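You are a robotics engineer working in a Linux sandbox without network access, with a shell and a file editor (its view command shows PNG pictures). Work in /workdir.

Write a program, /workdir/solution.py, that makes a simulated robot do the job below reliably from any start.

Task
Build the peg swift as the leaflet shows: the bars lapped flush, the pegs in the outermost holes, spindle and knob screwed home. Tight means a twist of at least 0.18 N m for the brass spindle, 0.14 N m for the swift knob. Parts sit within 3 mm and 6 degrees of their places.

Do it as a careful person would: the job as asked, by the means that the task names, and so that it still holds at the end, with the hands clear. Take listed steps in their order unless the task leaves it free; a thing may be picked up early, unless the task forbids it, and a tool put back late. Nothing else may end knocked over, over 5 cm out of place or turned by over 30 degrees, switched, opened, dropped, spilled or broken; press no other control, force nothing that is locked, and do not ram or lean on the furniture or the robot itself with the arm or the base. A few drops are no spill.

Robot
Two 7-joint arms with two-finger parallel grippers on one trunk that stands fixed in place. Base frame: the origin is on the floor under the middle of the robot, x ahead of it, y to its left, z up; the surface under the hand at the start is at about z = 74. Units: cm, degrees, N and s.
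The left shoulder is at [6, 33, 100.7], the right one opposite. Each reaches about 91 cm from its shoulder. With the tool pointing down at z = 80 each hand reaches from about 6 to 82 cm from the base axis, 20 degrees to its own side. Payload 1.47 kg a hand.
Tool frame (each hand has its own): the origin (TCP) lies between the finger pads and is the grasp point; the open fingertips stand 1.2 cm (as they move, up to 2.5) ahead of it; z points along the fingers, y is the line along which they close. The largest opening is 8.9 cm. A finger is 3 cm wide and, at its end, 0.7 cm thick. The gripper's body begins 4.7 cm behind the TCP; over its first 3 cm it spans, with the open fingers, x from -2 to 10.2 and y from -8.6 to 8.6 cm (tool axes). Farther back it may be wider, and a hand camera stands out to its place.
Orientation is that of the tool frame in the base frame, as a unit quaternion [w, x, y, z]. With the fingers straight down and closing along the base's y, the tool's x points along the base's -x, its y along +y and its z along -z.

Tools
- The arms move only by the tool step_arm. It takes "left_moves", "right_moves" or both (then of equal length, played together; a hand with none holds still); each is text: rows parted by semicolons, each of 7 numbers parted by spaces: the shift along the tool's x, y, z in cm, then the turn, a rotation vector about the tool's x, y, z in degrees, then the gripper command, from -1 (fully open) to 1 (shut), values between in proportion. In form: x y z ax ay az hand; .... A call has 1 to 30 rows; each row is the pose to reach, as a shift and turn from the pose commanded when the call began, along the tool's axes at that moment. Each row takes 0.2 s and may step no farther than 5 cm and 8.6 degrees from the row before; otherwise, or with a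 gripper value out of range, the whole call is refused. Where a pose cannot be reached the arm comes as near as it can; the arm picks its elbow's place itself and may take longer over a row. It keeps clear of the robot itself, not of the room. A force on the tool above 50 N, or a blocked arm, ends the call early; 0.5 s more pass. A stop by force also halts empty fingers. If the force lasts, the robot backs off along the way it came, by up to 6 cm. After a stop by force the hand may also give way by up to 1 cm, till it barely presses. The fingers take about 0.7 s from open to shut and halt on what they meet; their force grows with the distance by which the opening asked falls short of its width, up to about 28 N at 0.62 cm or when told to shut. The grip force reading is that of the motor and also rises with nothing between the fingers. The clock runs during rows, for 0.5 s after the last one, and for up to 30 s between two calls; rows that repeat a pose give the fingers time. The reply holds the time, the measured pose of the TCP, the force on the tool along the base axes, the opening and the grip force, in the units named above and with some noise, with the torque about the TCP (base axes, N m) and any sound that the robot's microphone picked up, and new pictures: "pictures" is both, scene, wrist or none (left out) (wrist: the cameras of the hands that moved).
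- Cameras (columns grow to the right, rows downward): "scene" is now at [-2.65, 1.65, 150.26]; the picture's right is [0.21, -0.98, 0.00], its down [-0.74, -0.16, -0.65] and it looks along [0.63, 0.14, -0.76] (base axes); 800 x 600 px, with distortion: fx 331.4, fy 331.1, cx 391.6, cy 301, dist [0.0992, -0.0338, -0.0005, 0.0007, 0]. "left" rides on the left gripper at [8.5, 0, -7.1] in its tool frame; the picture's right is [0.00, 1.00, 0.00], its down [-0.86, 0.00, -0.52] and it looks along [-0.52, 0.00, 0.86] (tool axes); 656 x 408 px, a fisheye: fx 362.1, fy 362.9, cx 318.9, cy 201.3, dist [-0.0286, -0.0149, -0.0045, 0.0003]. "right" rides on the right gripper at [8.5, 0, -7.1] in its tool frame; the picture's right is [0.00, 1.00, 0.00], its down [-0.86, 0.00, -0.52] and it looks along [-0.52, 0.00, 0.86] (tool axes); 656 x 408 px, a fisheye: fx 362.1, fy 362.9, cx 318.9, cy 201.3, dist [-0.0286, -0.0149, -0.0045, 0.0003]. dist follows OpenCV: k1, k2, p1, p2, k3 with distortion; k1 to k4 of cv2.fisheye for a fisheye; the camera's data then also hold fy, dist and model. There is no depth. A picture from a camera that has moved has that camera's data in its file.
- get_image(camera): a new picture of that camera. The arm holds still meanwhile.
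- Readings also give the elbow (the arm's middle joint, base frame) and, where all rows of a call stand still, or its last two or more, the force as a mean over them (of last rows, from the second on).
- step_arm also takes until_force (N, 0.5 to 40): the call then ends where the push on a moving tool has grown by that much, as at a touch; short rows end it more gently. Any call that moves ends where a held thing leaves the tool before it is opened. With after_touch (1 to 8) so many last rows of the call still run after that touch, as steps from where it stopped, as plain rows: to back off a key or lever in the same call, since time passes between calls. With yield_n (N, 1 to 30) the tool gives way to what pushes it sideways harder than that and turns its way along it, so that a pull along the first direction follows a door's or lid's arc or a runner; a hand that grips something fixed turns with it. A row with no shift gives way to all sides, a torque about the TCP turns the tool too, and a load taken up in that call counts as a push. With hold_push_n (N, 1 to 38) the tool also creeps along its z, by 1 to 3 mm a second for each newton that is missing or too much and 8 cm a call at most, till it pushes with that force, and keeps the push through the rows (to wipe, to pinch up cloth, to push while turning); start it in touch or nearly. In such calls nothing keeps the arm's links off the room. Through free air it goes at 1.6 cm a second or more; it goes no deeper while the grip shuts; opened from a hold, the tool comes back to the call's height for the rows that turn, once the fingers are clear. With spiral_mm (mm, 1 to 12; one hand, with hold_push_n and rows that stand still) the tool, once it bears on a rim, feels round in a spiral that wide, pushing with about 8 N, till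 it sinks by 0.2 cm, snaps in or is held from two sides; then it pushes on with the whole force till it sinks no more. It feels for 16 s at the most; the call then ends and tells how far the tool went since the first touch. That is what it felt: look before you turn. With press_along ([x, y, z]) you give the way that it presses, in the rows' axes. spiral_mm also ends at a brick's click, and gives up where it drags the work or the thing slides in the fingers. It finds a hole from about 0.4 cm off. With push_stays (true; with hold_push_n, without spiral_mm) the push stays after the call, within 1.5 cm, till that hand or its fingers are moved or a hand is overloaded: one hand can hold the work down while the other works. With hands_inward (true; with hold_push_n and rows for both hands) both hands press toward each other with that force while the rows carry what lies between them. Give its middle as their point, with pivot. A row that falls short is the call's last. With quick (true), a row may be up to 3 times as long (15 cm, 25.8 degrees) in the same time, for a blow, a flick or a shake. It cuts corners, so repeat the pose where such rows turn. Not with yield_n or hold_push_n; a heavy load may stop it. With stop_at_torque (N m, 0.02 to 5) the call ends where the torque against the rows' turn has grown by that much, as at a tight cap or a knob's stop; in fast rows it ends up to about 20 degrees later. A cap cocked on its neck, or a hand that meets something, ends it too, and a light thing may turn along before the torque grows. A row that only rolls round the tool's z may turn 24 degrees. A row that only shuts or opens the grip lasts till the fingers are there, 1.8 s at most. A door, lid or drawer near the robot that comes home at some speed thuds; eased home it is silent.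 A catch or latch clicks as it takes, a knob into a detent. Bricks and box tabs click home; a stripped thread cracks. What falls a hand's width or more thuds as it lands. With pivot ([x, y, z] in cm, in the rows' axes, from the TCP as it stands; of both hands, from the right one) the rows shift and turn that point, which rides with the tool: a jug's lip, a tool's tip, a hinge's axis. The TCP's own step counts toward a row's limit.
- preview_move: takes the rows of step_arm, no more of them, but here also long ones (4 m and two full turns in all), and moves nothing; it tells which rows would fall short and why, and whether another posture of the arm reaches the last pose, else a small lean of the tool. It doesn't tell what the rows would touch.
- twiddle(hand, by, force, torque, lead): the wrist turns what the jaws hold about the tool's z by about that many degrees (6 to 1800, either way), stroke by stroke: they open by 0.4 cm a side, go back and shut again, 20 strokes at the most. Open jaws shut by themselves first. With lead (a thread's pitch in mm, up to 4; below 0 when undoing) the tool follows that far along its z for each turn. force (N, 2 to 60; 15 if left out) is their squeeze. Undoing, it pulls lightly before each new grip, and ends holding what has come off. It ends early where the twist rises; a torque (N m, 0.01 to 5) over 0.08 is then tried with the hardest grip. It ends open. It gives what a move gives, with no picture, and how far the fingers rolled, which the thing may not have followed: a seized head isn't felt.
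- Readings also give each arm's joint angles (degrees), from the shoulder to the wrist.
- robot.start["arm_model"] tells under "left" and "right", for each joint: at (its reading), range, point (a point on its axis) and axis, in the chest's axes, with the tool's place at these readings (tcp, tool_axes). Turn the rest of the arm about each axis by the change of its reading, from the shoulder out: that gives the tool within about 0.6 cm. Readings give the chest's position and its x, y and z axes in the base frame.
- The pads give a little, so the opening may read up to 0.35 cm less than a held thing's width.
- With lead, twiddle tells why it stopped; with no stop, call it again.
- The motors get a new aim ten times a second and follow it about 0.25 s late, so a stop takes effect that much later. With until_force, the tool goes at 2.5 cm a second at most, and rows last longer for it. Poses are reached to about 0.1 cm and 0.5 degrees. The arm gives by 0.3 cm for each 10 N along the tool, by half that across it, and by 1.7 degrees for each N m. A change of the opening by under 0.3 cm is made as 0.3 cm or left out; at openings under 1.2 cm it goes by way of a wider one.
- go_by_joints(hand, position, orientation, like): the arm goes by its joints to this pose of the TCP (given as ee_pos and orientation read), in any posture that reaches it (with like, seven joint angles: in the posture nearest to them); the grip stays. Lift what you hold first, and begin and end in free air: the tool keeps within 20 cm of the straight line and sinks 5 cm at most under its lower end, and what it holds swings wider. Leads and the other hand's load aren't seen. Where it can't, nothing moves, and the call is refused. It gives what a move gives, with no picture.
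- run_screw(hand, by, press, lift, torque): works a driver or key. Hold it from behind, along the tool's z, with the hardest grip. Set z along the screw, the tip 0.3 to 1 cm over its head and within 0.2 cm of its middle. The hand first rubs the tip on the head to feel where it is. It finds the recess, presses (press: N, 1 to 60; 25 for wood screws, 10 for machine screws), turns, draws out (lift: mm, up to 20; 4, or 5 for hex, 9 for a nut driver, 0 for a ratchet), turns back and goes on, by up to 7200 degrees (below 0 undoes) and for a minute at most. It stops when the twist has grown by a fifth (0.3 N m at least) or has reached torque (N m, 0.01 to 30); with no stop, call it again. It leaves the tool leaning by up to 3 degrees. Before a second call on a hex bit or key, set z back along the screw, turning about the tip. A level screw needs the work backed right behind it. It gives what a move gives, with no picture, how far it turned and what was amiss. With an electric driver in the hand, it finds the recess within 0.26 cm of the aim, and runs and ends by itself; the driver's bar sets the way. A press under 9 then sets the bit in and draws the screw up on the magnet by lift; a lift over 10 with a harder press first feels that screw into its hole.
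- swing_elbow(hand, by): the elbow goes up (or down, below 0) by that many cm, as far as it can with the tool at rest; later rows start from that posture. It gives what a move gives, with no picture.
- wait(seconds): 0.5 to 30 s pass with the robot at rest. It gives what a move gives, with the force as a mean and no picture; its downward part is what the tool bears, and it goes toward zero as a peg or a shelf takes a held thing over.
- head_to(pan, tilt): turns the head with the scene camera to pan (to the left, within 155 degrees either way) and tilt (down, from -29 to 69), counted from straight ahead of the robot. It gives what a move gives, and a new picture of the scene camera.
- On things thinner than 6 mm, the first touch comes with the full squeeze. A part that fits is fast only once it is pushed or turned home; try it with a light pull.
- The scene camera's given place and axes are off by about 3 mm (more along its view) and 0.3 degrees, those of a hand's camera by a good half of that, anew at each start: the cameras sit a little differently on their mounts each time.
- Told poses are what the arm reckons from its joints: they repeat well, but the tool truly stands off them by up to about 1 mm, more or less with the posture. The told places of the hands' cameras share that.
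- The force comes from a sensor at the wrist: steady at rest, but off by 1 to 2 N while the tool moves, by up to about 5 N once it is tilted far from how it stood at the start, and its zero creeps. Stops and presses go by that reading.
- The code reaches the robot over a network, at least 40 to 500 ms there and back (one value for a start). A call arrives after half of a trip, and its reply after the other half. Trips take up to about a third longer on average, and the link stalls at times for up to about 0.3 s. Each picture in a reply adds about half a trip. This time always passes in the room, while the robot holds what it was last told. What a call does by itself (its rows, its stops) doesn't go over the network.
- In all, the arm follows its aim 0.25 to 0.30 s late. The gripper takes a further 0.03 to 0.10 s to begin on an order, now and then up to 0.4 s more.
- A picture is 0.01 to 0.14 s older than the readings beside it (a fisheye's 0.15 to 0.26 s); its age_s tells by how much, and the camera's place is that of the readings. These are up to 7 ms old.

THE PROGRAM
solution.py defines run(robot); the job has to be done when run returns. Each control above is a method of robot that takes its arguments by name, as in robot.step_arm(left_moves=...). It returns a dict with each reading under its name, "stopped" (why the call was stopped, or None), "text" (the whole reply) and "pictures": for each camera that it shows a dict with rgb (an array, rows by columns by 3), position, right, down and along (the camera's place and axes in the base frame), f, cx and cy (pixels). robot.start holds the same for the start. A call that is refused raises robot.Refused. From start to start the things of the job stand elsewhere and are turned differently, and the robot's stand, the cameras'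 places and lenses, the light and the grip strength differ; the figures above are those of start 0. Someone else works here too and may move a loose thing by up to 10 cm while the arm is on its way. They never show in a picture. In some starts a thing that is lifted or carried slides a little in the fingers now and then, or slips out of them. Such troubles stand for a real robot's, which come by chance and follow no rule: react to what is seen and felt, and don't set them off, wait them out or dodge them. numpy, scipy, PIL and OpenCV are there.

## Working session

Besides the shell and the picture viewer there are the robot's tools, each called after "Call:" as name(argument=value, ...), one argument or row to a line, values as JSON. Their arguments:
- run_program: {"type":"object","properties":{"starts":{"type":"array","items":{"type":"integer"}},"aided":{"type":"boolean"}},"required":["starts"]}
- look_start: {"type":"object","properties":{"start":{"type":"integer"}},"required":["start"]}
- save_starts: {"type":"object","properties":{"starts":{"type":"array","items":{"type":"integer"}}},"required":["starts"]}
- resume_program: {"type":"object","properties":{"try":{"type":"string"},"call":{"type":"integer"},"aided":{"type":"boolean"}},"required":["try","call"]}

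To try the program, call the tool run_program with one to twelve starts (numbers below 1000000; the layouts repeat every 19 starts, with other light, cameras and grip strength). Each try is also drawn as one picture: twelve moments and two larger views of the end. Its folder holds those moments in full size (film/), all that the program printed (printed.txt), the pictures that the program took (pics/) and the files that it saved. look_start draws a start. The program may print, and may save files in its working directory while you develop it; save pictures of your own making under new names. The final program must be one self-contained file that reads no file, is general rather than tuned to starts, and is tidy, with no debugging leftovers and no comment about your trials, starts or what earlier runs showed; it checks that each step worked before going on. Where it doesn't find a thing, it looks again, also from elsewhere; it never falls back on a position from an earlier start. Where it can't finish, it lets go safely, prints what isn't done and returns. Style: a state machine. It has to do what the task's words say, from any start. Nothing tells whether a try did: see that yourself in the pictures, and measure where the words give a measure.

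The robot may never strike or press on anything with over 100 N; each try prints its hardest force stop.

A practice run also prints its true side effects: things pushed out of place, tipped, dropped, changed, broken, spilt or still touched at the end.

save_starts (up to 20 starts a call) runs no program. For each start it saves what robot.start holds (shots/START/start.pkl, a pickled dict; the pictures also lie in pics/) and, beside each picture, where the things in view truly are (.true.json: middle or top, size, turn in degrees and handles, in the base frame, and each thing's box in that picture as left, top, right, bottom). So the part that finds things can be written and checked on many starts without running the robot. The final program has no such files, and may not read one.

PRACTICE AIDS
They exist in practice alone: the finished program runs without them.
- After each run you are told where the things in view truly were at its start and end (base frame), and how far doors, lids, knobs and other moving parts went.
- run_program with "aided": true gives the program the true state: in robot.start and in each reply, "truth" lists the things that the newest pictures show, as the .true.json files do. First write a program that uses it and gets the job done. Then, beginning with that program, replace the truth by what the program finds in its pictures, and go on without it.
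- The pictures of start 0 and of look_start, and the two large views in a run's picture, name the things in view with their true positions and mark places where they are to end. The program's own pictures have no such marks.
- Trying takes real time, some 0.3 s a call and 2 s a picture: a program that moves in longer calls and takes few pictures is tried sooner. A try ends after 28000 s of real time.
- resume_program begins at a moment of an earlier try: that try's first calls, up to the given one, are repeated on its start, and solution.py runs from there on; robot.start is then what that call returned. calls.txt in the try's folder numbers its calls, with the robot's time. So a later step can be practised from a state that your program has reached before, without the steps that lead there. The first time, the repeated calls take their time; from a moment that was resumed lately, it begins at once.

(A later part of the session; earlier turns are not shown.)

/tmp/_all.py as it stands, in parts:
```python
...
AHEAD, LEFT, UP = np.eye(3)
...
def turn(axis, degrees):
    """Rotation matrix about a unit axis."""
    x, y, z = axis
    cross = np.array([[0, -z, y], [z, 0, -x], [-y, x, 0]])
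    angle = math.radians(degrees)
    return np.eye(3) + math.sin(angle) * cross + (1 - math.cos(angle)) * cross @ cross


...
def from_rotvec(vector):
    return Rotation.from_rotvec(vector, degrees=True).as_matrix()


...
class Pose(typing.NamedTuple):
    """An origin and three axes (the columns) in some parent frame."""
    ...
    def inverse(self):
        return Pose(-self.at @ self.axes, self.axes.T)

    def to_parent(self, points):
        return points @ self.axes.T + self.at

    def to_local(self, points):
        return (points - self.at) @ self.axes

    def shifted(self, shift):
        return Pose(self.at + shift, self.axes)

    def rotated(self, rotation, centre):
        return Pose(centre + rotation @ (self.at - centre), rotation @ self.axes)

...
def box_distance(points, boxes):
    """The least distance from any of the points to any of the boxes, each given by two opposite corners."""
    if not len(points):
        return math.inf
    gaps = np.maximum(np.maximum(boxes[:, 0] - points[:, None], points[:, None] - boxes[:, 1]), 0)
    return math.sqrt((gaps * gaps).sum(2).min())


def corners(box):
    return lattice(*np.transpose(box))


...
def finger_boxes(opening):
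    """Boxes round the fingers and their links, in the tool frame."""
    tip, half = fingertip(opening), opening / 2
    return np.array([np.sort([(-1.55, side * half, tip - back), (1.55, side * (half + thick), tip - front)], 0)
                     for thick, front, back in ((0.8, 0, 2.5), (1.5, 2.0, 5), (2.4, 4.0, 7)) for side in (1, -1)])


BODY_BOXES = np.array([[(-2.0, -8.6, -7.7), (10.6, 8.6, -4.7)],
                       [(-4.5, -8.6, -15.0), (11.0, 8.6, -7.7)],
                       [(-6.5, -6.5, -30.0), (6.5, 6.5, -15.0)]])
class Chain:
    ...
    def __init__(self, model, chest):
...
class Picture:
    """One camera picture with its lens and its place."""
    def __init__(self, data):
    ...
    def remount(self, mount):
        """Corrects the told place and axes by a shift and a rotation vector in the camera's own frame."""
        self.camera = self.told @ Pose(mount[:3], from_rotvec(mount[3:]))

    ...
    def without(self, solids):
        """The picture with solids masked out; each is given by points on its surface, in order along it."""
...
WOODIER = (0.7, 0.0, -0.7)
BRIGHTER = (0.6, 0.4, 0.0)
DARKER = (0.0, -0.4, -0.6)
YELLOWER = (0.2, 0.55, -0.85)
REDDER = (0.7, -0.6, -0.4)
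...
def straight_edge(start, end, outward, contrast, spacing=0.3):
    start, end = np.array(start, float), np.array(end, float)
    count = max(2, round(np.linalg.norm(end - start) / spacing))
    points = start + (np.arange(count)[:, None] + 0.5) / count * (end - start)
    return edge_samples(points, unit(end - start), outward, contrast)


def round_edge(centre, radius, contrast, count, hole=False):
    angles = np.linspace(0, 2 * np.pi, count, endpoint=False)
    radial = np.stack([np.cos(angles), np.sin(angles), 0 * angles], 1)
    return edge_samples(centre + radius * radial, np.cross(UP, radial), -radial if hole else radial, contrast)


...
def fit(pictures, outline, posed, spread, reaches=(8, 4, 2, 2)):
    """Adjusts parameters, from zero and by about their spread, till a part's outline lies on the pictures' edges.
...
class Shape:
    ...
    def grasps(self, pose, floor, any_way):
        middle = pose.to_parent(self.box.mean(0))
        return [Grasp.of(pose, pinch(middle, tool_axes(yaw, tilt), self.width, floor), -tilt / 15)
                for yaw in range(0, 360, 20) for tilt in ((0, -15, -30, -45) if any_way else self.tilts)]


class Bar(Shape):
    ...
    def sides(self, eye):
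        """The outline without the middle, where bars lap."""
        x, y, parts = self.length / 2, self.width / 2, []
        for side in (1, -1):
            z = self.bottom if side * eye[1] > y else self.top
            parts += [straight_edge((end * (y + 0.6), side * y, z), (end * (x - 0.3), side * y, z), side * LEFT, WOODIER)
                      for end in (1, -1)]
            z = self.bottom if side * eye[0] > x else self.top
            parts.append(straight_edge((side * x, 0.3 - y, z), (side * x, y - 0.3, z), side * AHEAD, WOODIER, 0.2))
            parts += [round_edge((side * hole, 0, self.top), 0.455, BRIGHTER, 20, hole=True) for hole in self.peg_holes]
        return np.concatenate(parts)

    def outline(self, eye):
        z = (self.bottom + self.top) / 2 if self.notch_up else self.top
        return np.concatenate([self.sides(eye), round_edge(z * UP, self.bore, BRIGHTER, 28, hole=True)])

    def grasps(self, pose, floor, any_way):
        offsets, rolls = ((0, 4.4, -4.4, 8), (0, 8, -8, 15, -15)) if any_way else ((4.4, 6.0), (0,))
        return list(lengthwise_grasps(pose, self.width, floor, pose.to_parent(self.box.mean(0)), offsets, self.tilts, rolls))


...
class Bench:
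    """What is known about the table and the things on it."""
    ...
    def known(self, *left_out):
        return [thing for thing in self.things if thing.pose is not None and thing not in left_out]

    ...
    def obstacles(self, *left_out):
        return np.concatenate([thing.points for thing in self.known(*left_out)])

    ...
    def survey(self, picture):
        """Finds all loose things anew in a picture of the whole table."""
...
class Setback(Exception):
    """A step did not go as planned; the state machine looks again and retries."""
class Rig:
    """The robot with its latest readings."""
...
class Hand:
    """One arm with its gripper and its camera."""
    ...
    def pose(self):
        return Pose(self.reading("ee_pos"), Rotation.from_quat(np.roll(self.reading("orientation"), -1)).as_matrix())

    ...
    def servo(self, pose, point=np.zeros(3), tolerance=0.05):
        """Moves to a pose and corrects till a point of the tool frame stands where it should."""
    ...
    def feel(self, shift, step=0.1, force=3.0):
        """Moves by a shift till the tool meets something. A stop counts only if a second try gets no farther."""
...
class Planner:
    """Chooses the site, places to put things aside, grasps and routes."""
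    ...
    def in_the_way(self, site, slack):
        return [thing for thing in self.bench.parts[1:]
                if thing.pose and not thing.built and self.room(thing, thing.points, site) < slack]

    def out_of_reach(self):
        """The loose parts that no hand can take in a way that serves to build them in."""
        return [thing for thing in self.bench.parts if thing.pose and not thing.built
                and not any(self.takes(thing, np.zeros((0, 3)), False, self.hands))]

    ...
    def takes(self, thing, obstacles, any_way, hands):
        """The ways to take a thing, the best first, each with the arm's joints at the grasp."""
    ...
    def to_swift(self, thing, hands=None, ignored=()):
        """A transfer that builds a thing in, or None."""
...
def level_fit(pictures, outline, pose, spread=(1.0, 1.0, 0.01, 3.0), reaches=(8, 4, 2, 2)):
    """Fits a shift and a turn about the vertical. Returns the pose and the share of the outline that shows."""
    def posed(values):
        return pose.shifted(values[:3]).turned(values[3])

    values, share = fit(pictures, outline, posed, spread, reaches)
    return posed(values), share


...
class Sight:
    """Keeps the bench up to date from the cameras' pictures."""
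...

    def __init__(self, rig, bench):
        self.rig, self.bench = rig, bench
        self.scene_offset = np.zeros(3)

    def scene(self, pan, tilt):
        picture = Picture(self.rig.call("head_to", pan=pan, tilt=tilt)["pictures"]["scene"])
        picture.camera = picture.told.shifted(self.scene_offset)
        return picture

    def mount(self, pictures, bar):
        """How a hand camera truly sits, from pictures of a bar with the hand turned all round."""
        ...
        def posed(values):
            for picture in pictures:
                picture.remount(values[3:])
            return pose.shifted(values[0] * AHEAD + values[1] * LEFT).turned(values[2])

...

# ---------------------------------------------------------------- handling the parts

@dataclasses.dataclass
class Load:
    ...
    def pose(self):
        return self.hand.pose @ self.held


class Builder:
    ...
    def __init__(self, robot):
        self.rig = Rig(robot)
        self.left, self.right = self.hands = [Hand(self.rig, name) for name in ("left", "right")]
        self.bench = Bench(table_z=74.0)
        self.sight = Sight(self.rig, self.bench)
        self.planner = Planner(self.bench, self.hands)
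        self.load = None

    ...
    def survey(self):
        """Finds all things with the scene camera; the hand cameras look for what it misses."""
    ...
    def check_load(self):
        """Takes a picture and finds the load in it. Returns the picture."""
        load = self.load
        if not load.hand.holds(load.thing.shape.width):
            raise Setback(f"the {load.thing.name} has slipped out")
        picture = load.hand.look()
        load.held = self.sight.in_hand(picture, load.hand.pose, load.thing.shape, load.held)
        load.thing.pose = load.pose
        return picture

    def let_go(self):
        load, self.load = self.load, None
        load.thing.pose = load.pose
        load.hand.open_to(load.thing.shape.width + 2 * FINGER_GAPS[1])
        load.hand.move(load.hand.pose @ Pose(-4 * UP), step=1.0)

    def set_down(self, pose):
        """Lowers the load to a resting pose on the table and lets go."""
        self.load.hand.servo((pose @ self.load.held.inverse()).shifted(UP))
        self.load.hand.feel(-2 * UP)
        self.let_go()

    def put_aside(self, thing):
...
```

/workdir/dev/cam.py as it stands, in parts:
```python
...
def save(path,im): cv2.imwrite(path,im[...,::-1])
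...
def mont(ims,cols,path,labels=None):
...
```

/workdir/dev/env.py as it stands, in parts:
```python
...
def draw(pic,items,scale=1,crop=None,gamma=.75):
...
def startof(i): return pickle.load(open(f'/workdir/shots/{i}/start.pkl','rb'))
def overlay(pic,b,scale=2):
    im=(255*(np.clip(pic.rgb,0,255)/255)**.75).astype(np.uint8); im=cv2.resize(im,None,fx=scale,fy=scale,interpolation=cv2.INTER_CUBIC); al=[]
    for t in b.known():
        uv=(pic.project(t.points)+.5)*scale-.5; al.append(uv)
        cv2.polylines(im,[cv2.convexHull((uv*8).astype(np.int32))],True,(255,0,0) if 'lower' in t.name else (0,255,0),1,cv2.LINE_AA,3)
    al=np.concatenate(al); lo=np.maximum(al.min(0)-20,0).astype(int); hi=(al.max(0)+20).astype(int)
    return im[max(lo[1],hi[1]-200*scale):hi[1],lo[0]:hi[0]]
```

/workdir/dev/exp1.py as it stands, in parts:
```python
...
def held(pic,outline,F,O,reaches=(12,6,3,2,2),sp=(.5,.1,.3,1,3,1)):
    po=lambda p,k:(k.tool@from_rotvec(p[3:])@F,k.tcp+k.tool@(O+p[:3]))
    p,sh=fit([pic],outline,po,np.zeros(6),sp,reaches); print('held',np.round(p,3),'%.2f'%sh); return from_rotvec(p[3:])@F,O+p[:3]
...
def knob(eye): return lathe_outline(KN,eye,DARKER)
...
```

```bash
cd /workdir; head -70 runs/026_start8/printed.txt | cut -c1-200; cat > dev/ov.py <<'EOF'
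"""ov.py RUN [n n ...|who=substr] : overlays of the fits"""
import sys,pickle,glob,cv2,numpy as np
sys.path.insert(0,'/workdir/dev')
from cam import mont
def load(run): return pickle.load(open(glob.glob('/workdir/runs/'+run+'*/dev.pkl')[0],'rb'))
def img(p): return cv2.imdecode(np.frombuffer(p['data']['rgb'],np.uint8),1)[...,::-1]
def tile(D,p,sel=None,crop=(656,408),scale=1):
    im=(255*(img(p)/255)**.75).astype(np.uint8); fs={}
    for f in D['fits']:
        if f['n']==p['n'] and (not sel or sel in f['who']) and (f['who'] not in fs or f['share']>fs[f['who']]['share']): fs[f['who']]=f
    c=np.median(np.concatenate([f['uv'][f['ok']] for f in fs.values()]),0) if fs and any(f['ok'].any() for f in fs.values()) else np.array(im.shape[1::-1])/2
    x0=int(np.clip(c[0]-crop[0]/2,0,im.shape[1]-crop[0])); y0=int(np.clip(c[1]-crop[1]/2,0,im.shape[0]-crop[1]))
    im=cv2.resize(im[y0:y0+crop[1],x0:x0+crop[0]],None,fx=scale,fy=scale,interpolation=cv2.INTER_CUBIC)
    for k,f in enumerate(fs.values()):
        for q,ok in zip(f['uv'],f['ok']): cv2.circle(im,tuple(np.round(((q-(x0,y0)+.5)*scale-.5)*16).astype(int).tolist()),10,[(0,255,0),(0,255,255),(255,0,255)][k%3] if ok else (255,0,0),-1,cv2.LINE_AA,4)
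    return im,'%d %s '%(p['n'],p['who'])+' '.join('%.2f'%f['share'] for f in fs.values())
if __name__=='__main__':
    a=dict(x.split('=') for x in sys.argv[1:] if '=' in x); ims=[];lab=[];D=None
    for x in sys.argv[1:]:
        if '=' in x: continue
        if x.startswith('r'): D=load(x[1:]); continue
        for p in D['pics']:
            if str(p['n'])==x or p['who']==x:
                z=float(a.get('z',1)); crop=(int(656/z),int(408/z)) if p['name']!='scene' or z>1 else (800,600)
                if 'w' in a: crop=(int(int(a['w'])/z),)*2
                i,l=tile(D,p,a.get('fit'),crop,z); ims.append(i); lab.append(l)
    mont(ims,int(a.get('c',3)),'/tmp/a.png',lab)
EOF
python dev/ov.py r026 275 282 285 302 248 256 267 c=3
```

```text
== CALIBRATE at call 2
   [3] survey t 7 cpu 5 missing []
   [8] feel right True tcp [ 45.95 -12.12  76.48]
   [8] touch_table 74.02
   [12] survey t 31 cpu 10 missing []
   [17] fit mount/calibrate_camera share 0.98 [-0.06  0.1  -0.07 -0.06] -> [48.74 34.37 73.94] -269.1
   [23] fit mount/calibrate_camera share 0.93 [-0.07  0.19  0.03  0.2   0.07 -0.09  0.02  0.02 -0.05] -> [48.67 34.56 73.94] -269.0
   [31] fit mount/calibrate_camera share 0.79 [ 0.06 -0.24  0.06 -0.06] -> [48.87 34.46 74.01] -269.1
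   [37] fit mount/calibrate_camera share 0.94 [-0.16  0.07  0.09  0.23 -0.04  0.37 -0.18 -0.22 -0.15] -> [48.71 34.53 74.01] -269.0
Done: finding the table and setting up the cameras.
== LOWER_FOOT at call 40
   [41] survey t 95 cpu 15 missing []
   [45] fit locate/take share 1.00 [-0.07  0.28 -0.01  0.11] -> [54.79 35.89 74.01] -269.4
   [53] feel left False tcp [54.78 35.88 76.66]
   [56] take upper arm left at [54.79 35.89 74.01] yaw -89 open 3.60 held [0.04 0.   2.77] goal [54.   46.   74.02]
   [59] fit in_hand/check_load share 0.84 [ 0.03 -0.05 -0.36] -> [53.99 46.13 78.  ] -269.4
   [66] feel left True tcp [54.   45.87 76.78] load z 0.04
== LOWER_FOOT at call 71
   [72] survey t 152 cpu 22 missing []
   [76] fit locate/take share 1.00 [ 0.04  0.09 -0.01  0.91] -> [60.65  5.76 74.  ] 4.4
   [80] feel left False tcp [56.2   5.4  76.69]
   [83] take lower foot left at [60.65  5.76 74.  ] yaw -176 open 4.01 held [ 4.37 -0.    2.71] goal [55.   -1.   74.02]
   [86] fit in_hand/check_load share 0.75 [-0.06 -0.01  0.08] -> [51.41  2.48 77.56] 45.1
   [91] feel left True tcp [52.01 -4.09 76.68] load z -0.03
   [94] fit rise_of/f share 0.99 [ 0.04 -0.03  0.03  0.13] -> [55.04 -1.03 73.95] 45.1
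   [94] rise_of lower foot -0.07
Done: laying down the lower foot.
== UPPER_FOOT at call 97
   [98] survey t 201 cpu 28 missing []
   [102] fit locate/take share 1.00 [-0.06  0.08 -0.01  0.4 ] -> [63.3  36.69 74.01] -267.1
   [110] feel left False tcp [63.51 32.31 76.67]
   [113] take upper foot left at [63.3  36.69 74.01] yaw -87 open 4.01 held [4.43 0.   2.65] goal [55.   -1.   74.02]
   [116] fit in_hand/check_load share 0.64 [-0.11  0.17 -1.22] -> [51.22 -4.36 78.79] -44.8
   [116] fit locate_bars/locate_feet share 1.00 [ 0.01 -0.02 -0.03  0.21] -> [55.01 -1.02 73.99] 45.2
   [116] fit locate_bars/locate_feet share 1.00 [ 0.01 -0.02 -0.03  0.21] -> [55.01 -1.02 73.99] 45.2
   [124] feel left True tcp [51.86  2.08 77.46] load z 0.62
   [127] fit in_hand/check_load share 0.74 [-0.01 -0.06  0.25] -> [51.22 -4.46 78.94] -44.9
   [127] fit locate_bars/locate_feet share 1.00 [ 0.03 -0.05 -0.    0.3 ] -> [55.05 -1.08 73.98] 45.5
   [127] fit locate_bars/locate_feet share 1.00 [ 0.03 -0.05 -0.    0.3 ] -> [55.05 -1.08 73.98] 45.5
   [135] feel left True tcp [52.03  2.   77.42] load z 0.63
   [138] fit in_hand/check_load share 0.73 [ 0.05 -0.01  0.32] -> [51.26 -4.5  79.01] -45.1
   [138] fit locate_bars/locate_feet share 0.99 [ 0.01 -0.01 -0.    0.05] -> [55.05 -1.08 73.98] 45.6
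   [138] fit locate_bars/locate_feet share 0.99 [ 0.01 -0.01 -0.    0.05] -> [55.05 -1.08 73.98] 45.6
   [146] feel left True tcp [51.92  2.07 78.35] load z 1.57
   [149] fit in_hand/check_load share 0.51 [-0.03  0.1   0.09] -> [51.22 -4.49 78.9 ] -44.9
   [149] fit locate_bars/locate_feet share 0.99 [ 0.02 -0.   -0.   -0.01] -> [55.07 -1.08 73.98] 45.5
   [149] fit locate_bars/locate_feet share 0.99 [ 0.02 -0.   -0.   -0.01] -> [55.07 -1.08 73.98] 45.5
   [154] feel left True tcp [51.87  1.87 78.48] load z 1.61
   [157] fit in_hand/check_load share 0.51 [-0.06  0.11 -0.12] -> [51.25 -4.33 78.82] -44.6
   [157] fit locate_bars/locate_feet share 1.00 [-0.06 -0.09 -0.01  0.09] -> [55.01 -1.18 73.97] 45.6
   [157] fit locate_bars/locate_feet share 1.00 [-0.06 -0.09 -0.01  0.09] -> [55.01 -1.18 73.97] 45.6
   [164] feel left True tcp [51.8   1.86 76.64] load z -0.35
   [167] fit in_hand/check_load share 0.69 [ 0.13 -0.21 -0.18] -> [51.26 -4.5  79.07] -45.0
   [167] fit locate_bars/locate_feet share 0.98 [-0.06 -0.04 -0.    0.04] -> [54.95 -1.21 73.96] 45.7
   [167] fit locate_bars/locate_feet share 0.98 [ 0.24 -0.04 -0.    0.04] -> [54.95 -1.21 73.96] 45.7
   [174] feel left True tcp [51.95  1.75 77.55] load z 0.77
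   [177] fit in_hand/check_load share 0.49 [-0.1   0.21 -0.31] -> [51.2  -4.39 78.77] -44.8
   [177] fit locate_bars/locate_feet share 0.97 [-0.05 -0.04 -0.01  0.07] -> [54.9  -1.25 73.95] 45.7
   [177] fit locate_bars/locate_feet share 0.97 [-0.05 -0.04 -0.01  0.07] -> [54.9  -1.25 73.95] 45.7
   [185] feel left True tcp [51.75  2.03 76.61] load z -0.36
   [188] fit in_hand/check_load share 0.52 [ 0.07 -0.17 -0.19] -> [51.17 -4.47 78.89] -45.5
   [188] fit locate_bars/locate_feet share 0.99 [0.   0.16 0.01 0.1 ] -> [54.9  -1.09 73.96] 45.8
   [188] fit locate_bars/locate_feet share 0.99 [ 0.   -0.14  0.01  0.1 ] -> [54.9  -1.09 73.96] 45.8
   [194] feel left True tcp [51.82  1.63 78.61] load z 1.81
   [197] fit in_hand/check_load share 0.72 [ 0.1  -0.09  0.22] -> [51.28 -4.51 79.03] -44.8
   [197] fit locate_bars/locate_feet share 0.99 [ 0.02  0.02 -0.01  0.01] -> [54.93 -1.07 73.95] 45.9
   [197] fit locate_bars/locate_feet share 0.99 [ 0.02  0.02 -0.01  0.01] -> [54.93 -1.07 73.95] 45.9
   [206] feel left True tcp [52.04  1.99 77.61] load z 0.89
   [209] fit in_hand/check_load share 0.55 [-0.06  0.12 -0.55] -> [51.34 -4.5  78.89] -44.5
   [209] fit locate_bars/locate_feet share 0.99 [ 0.11  0.09  0.01 -0.13] -> [55.03 -0.99 73.96] 45.7
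```

View /tmp/a.png

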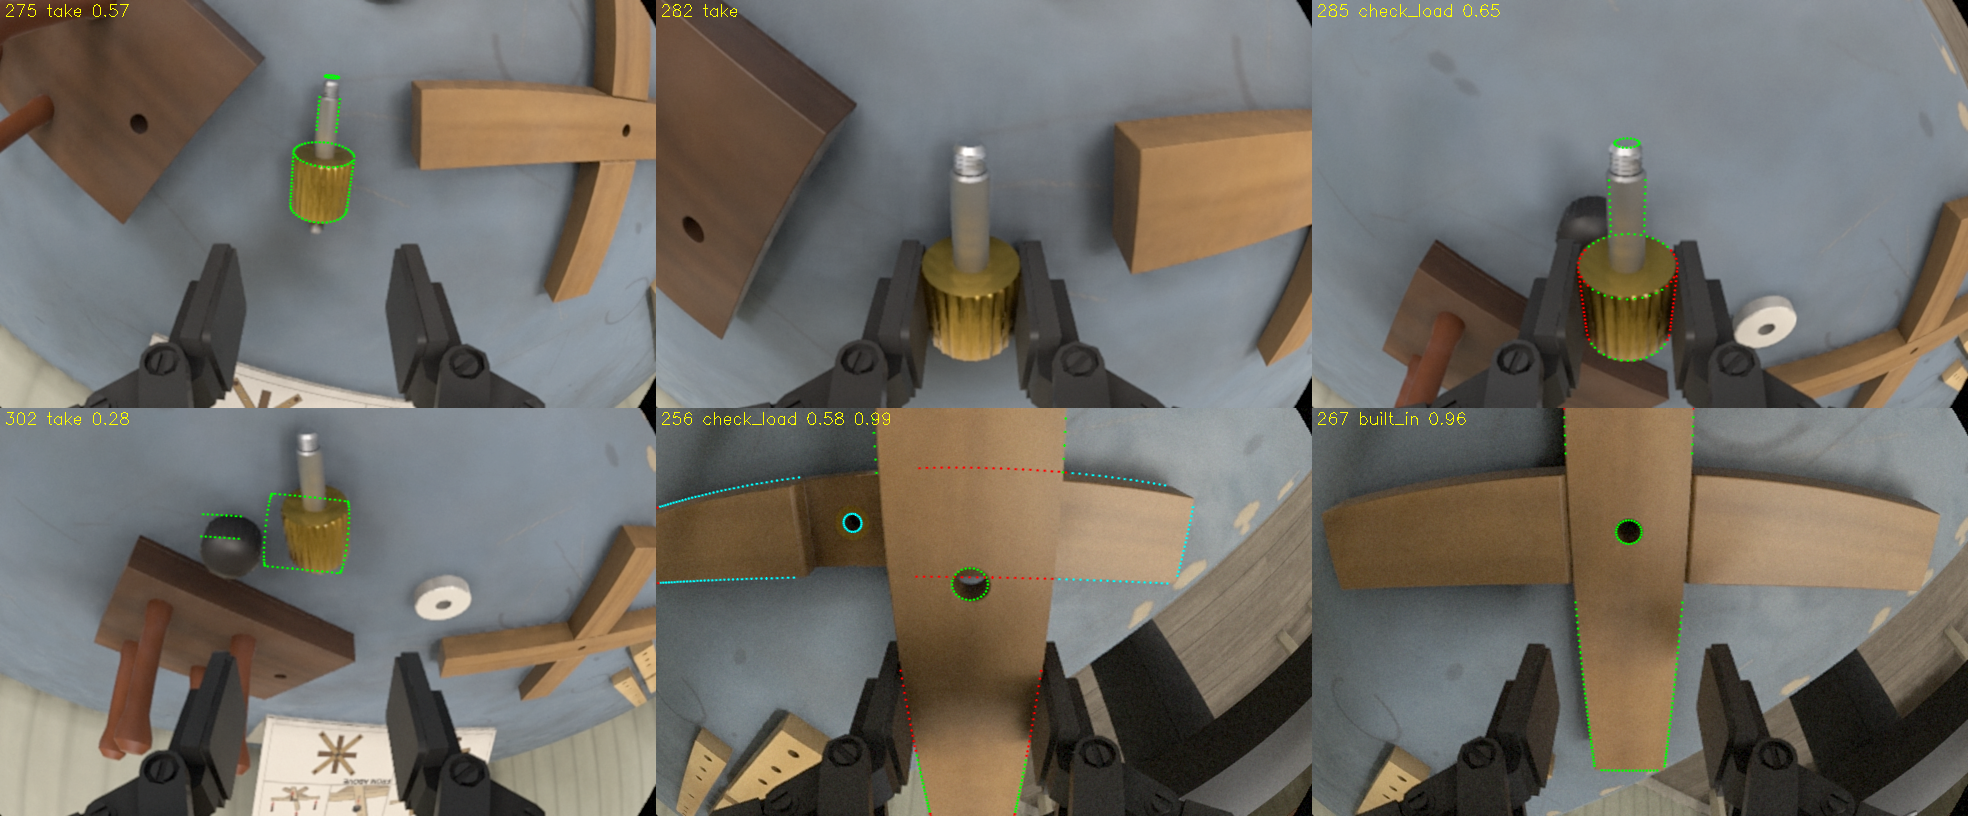

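```bash
cd /workdir && cat >> dev/env.py <<'EOF'
_RUNS={}
def run_(r):
    if r not in _RUNS: _RUNS[r]=pickle.load(open(glob.glob('/workdir/runs/'+r+'*/dev.pkl')[0],'rb'))
    return _RUNS[r]
def bench_of(s):
    b=Bench(s['table_z']); b.table_edges=s['edges']; b.planned_site=s['site'] and Pose(*s['site'])
    for t,(p,built) in zip(b.things,s['things']): t.pose,t.built=p and Pose(*p),built
    return b
def shot(r,n):
    """picture, bench before it"""
    p=[q for q in run_(r)['pics'] if q['n']==n][0]; d=dict(p['data']); d['rgb']=cv2.imdecode(np.frombuffer(d['rgb'],np.uint8),1)[...,::-1].copy()
    pic=Picture(d); s=p['state']; b=bench_of(s); pic.raw=d['rgb']
    if p['name']=='scene': pic.camera=pic.told.shifted(s['offset'])
    else:
        if p['mount'] is not None: pic.remount(p['mount'])
        tool=Pose(*p['tool']); pic=pic.without([tool.to_parent(corners(x)) for x in finger_boxes(p['opening'])]); pic.tool=tool; pic.opening=p['opening']
        if s['load']: pic.thing=b.things[s['load'][0]]; pic.held=Pose(*s['load'][1])
    pic.who=p['who']; pic.tag=p['tag']; pic.number=n
    return pic,b
def shots(r,who): return [q['n'] for q in run_(r)['pics'] if q['who']==who]
EOF
cat > /tmp/d3.py <<'EOF'
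exec(open('/workdir/dev/env.py').read())
pic,b=shot('026',271); b.survey(pic); print([(t.name,t.pose.at) for t in b.parts])
ims=[overlay(pic,b,3)]
for n in (113,116):
    p,b=shot('026',n); ims.append(draw(p,[(p.thing.shape.outline,p.tool@p.held)],3,(330,400)))
mont(ims[1:],2,'/tmp/a.png'); save('/tmp/b.png',ims[0])
EOF
python /tmp/d3.py
```

```text
[('lower foot', array([54.95, -0.93, 73.95])), ('upper foot', array([54.95, -0.93, 74.02])), ('spindle', array([ 70.27, -12.64,  75.44])), ('washer', array([ 59.66, -17.62,  74.02])), ('lower arm', array([48.75, 34.5 , 74.02])), ('upper arm', array([54.25, 46.  , 74.02])), ('knob', array([43.27, 81.03, 74.02]))]
```

View /tmp/a.png

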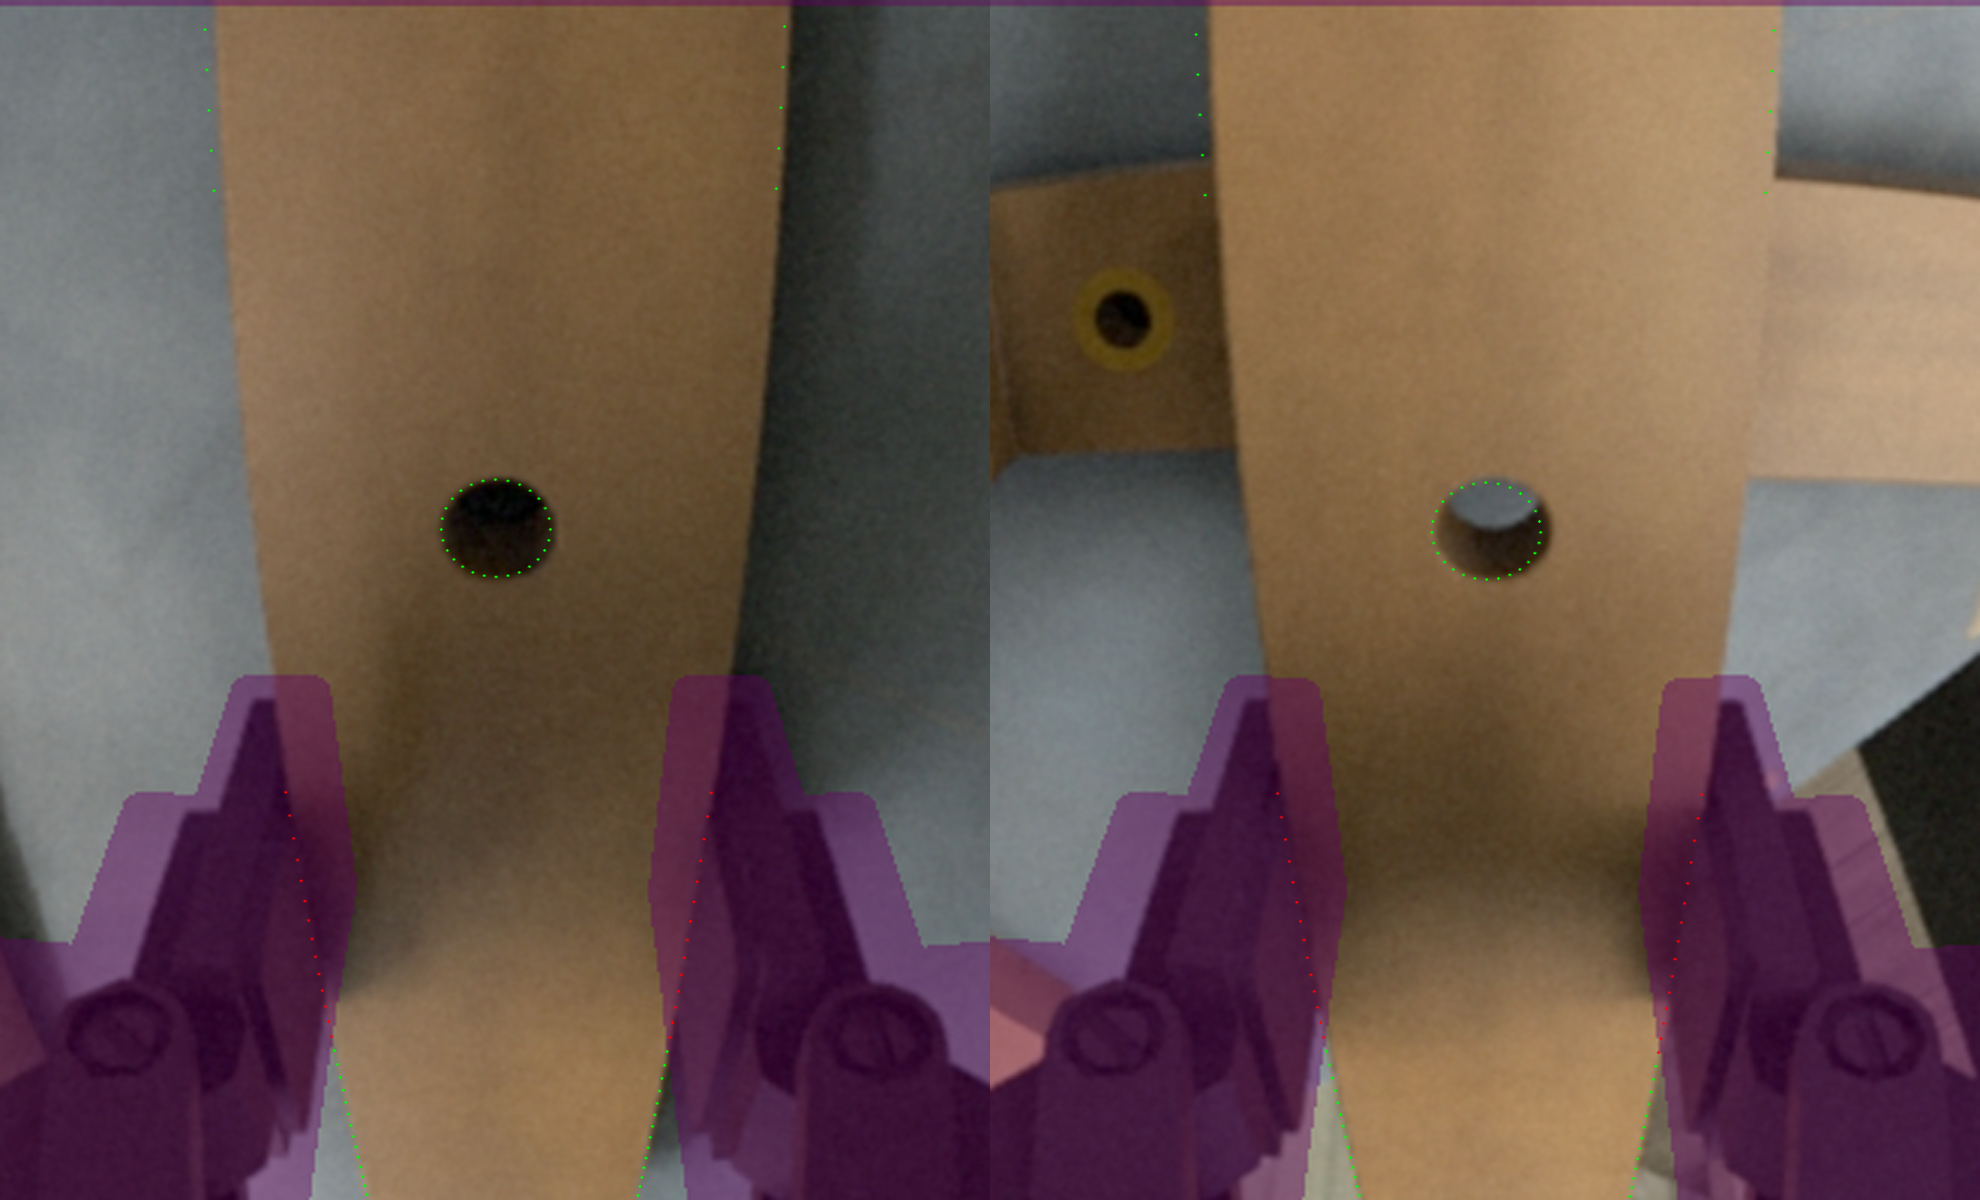

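View /tmp/b.png

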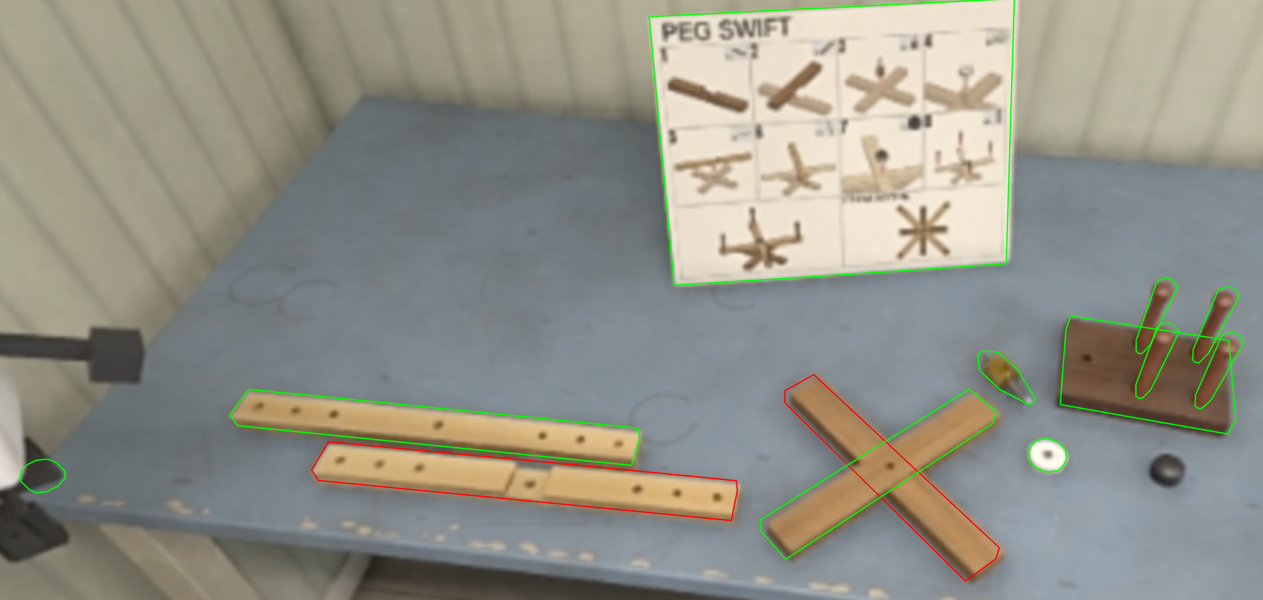

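```bash
cd /workdir && cat > dev/ed.py <<'EOF'
import glob
def sub(f,a,b,count=1):
    p=glob.glob('/workdir/dev/src/%s*'%f)[0] if f[0].isdigit() else f
    s=open(p).read(); assert s.count(a)==count,(p,a,s.count(a)); open(p,'w').write(s.replace(a,b))
def between_(f,a,z,b):
    """replace from marker a up to (not including) marker z"""
    p=glob.glob('/workdir/dev/src/%s*'%f)[0]; s=open(p).read(); assert s.count(a)==1,(a,s.count(a)); i=s.index(a); j=s.index(z,i+1) if z else len(s)
    open(p,'w').write(s[:i]+b+s[j:])
EOF
python - <<'EOF'
exec(open('/workdir/dev/ed.py').read())
sub('25','BRIGHTER = (0.6, 0.4, 0.0)\n','BRIGHTER = (0.6, 0.4, 0.0)\nWARMER = (0.9, 0.0, -0.4)\n')
sub('30','0.455, BRIGHTER, 20','0.455, WARMER, 20')
sub('30','''        z = (self.bottom + self.top) / 2 if self.notch_up else self.top
        return np.concatenate([self.sides(eye), round_edge(z * UP, self.bore, BRIGHTER, 28, hole=True)])
''','''        y, z = self.width / 2, (self.bottom + self.top) / 2 if self.notch_up else self.top
        x = y - 0.6 if self.notch_up else y + 0.6
        middle = [straight_edge((-x, side * y, z), (x, side * y, z), side * LEFT, WOODIER) for side in (1, -1) if side * eye[1] < y]
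        return np.concatenate([self.sides(eye), *middle, round_edge(z * UP, self.bore, WARMER, 36, hole=True)])
''')
between_('60','''        def posed(values):
            return held.rotated(turn(LEFT''','''

# ---------------------------------------------------------------- handling''','''        def posed(values):
            return held.rotated(from_rotvec(values[3:]), np.zeros(3)).shifted(values[:3])

        values, share = fit([picture], shape.outline, lambda values: tool @ posed(values), (0.15, 0.15, 0.06, 0.3, 0.7, 1.0))
        return posed(values) if share > Sight.LEAST_SHARE else held
''')
sub('60','''    def __init__(self, rig, bench):
        self.rig, self.bench = rig, bench
''','''    def __init__(self, rig, bench, hands):
        self.rig, self.bench, self.hands = rig, bench, hands
''')
sub('60','''        picture.camera = picture.told.shifted(self.scene_offset)
        return picture
''','''        picture.camera = picture.told.shifted(self.scene_offset)
        return picture.without([hand.pose.to_parent(corners(box + [[-1.5], [1.5]]))
                                for hand in self.hands for box in (*BODY_BOXES, *finger_boxes(hand.opening))])
''')
sub('60','Sight(self.rig, self.bench)','Sight(self.rig, self.bench, self.hands)')
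sub('60','''        self.load.hand.servo((pose @ self.load.held.inverse()).shifted(UP))
        self.load.hand.feel(-2 * UP)
        self.let_go()
''','''        load = self.load
        load.hand.servo((pose @ load.held.inverse()).shifted(3 * UP))
        load.hand.feel(-4 * UP, 0.15)
        if load.pose.at[2] > pose.at[2] + 0.4:
            raise Setback(f"something lies under the {load.thing.name}")
        self.let_go()
        load.thing.pose = pose
''')
EOF
cat > /tmp/d3.py <<'EOF'
exec(open('/workdir/dev/env.py').read())
for n in [q['n'] for q in run_('026')['pics'] if q['who'] in('take','check_load') and q['state']['load']]:
    p,b=shot('026',n)
    if p.who=='take': h0=p.held
    po=lambda v:p.tool@h0.rotated(from_rotvec(v[3:]),np.zeros(3)).shifted(v[:3])
    v,sh=fit([p],p.thing.shape.outline,po,(0.15,0.15,0.06,0.3,0.7,1.0)); print(n,p.who,p.thing.name,v,'%.2f'%sh,'origin moved',p.tool.to_local(po(v).at)-h0.at)
pic,b=shot('026',271); b.survey(pic); b.knob.pose=Pose(np.array([60.3,-28.3,74.02]))
rig=Rig(types.SimpleNamespace(start=startof(8))); P=Planner(b,[Hand(rig,'left'),Hand(rig,'right')])
print(P.in_the_way(b.site,0),[t.name for t in P.out_of_reach()],P.to_swift(b.spindle) is not None, len(list(P.takes(b.spindle,b.obstacles(b.spindle),False,P.hands))), b.spindle.pose.yaw)
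th=b.spindle
for g in th.shape.grasps(th.pose,b.table_z,False):
    tool=th.pose@g.tool
    for o in b.known(th):
        near=tool.to_local(o.points); d=(box_distance(near,finger_boxes(4.1)),box_distance(near,BODY_BOXES))
        if min(d)<3: print(o.name,d)
EOF
python /tmp/d3.py
```

```text
56 take upper arm [ 0.    0.02  0.01 -0.02 -0.3   0.02] 1.00 origin moved [-0.01  0.02  0.01]
59 check_load upper arm [ 0.   -0.02 -0.01  0.02 -0.23  0.05] 0.99 origin moved [-0.01 -0.02 -0.01]
83 take lower foot [-0.06 -0.01  0.06 -0.05 -0.15 -0.16] 0.83 origin moved [-0.07 -0.02  0.08]
86 check_load lower foot [-0.03 -0.01  0.02 -0.03 -0.17 -0.04] 0.81 origin moved [-0.04 -0.01  0.03]
113 take upper foot [-0.02  0.02  0.02 -0.05 -0.32  0.25] 0.89 origin moved [-0.04  0.04  0.04]
116 check_load upper foot [ 0.02  0.04  0.04  0.02 -0.21  0.21] 0.75 origin moved [0.01 0.06 0.06]
127 check_load upper foot [-0.02  0.03  0.03  0.03 -0.13  0.21] 0.74 origin moved [-0.03  0.04  0.04]
138 check_load upper foot [ 0.01  0.03  0.03  0.01 -0.08  0.09] 0.74 origin moved [0.01 0.04 0.04]
149 check_load upper foot [ 0.01  0.05  0.03  0.   -0.15  0.08] 0.77 origin moved [0.01 0.05 0.05]
157 check_load upper foot [ 0.01  0.07  0.05  0.   -0.2   0.11] 0.74 origin moved [-0.    0.08  0.06]
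167 check_load upper foot [ 0.04  0.02  0.05  0.03 -0.44  0.1 ] 0.72 origin moved [0.02 0.02 0.08]
177 check_load upper foot [ 0.03  0.07  0.07  0.   -0.61  0.14] 0.72 origin moved [-0.    0.08  0.12]
188 check_load upper foot [ 0.05  0.04  0.01  0.03 -1.21  0.04] 0.74 origin moved [-0.01  0.04  0.11]
197 check_load upper foot [ 0.05  0.    0.04  0.04 -1.14  0.01] 0.72 origin moved [-0.01  0.    0.13]
209 check_load upper foot [ 0.09  0.04  0.04  0.05 -1.23  0.08] 0.74 origin moved [0.03 0.05 0.13]
242 take upper foot [-0.01  0.01  0.02 -0.11 -0.26  0.01] 0.88 origin moved [-0.02  0.02  0.04]
245 check_load upper foot [ 0.01  0.06  0.09 -0.01 -0.1  -0.08] 0.75 origin moved [0.   0.05 0.1 ]
256 check_load upper foot [ 0.01  0.03  0.05 -0.04 -0.1  -0.02] 0.74 origin moved [0.   0.03 0.06]
282 take spindle [-0.22 -0.02  0.1   0.    0.81 -0.08] 0.51 origin moved [-0.2  -0.02  0.1 ]
285 check_load spindle [-0.21 -0.02  0.11  0.    0.67  0.09] 0.62 origin moved [-0.19 -0.02  0.11]
[] [] False 0 -140.0
upper foot (1.3947503704176691, 3.6565535061151686)
washer (7.009022884491581, 1.6582272422459197)
peg 4 (8.110892901093735, 1.115078549572127)
peg block (2.343220316006915, 0.5403649082769965)
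upper foot (1.3932218913625947, 3.3135561901515276)
washer (6.797082579794428, 0.695462302624686)
peg 4 (7.88624158358528, 1.1150785495721216)
peg block (2.190209575227373, 0.0)
```

```bash
cd /workdir && cat > /tmp/d3.py <<'EOF'
exec(open('/workdir/dev/env.py').read())
ims=[]
p,b=shot('026',275); f=[f for f in run_('026')['fits'] if f['n']==275][0]; ims.append(draw(p,[(b.spindle.shape.outline,Pose(*f['pose']))],5,(130,190)))
for n in (282,285):
    p,b=shot('026',n); ims.append(draw(p,[(p.thing.shape.outline,p.tool@p.held)],4,(160,250)))
mont(ims,3,'/tmp/a.png')
EOF
python /tmp/d3.py
```

```text
(no output)
```

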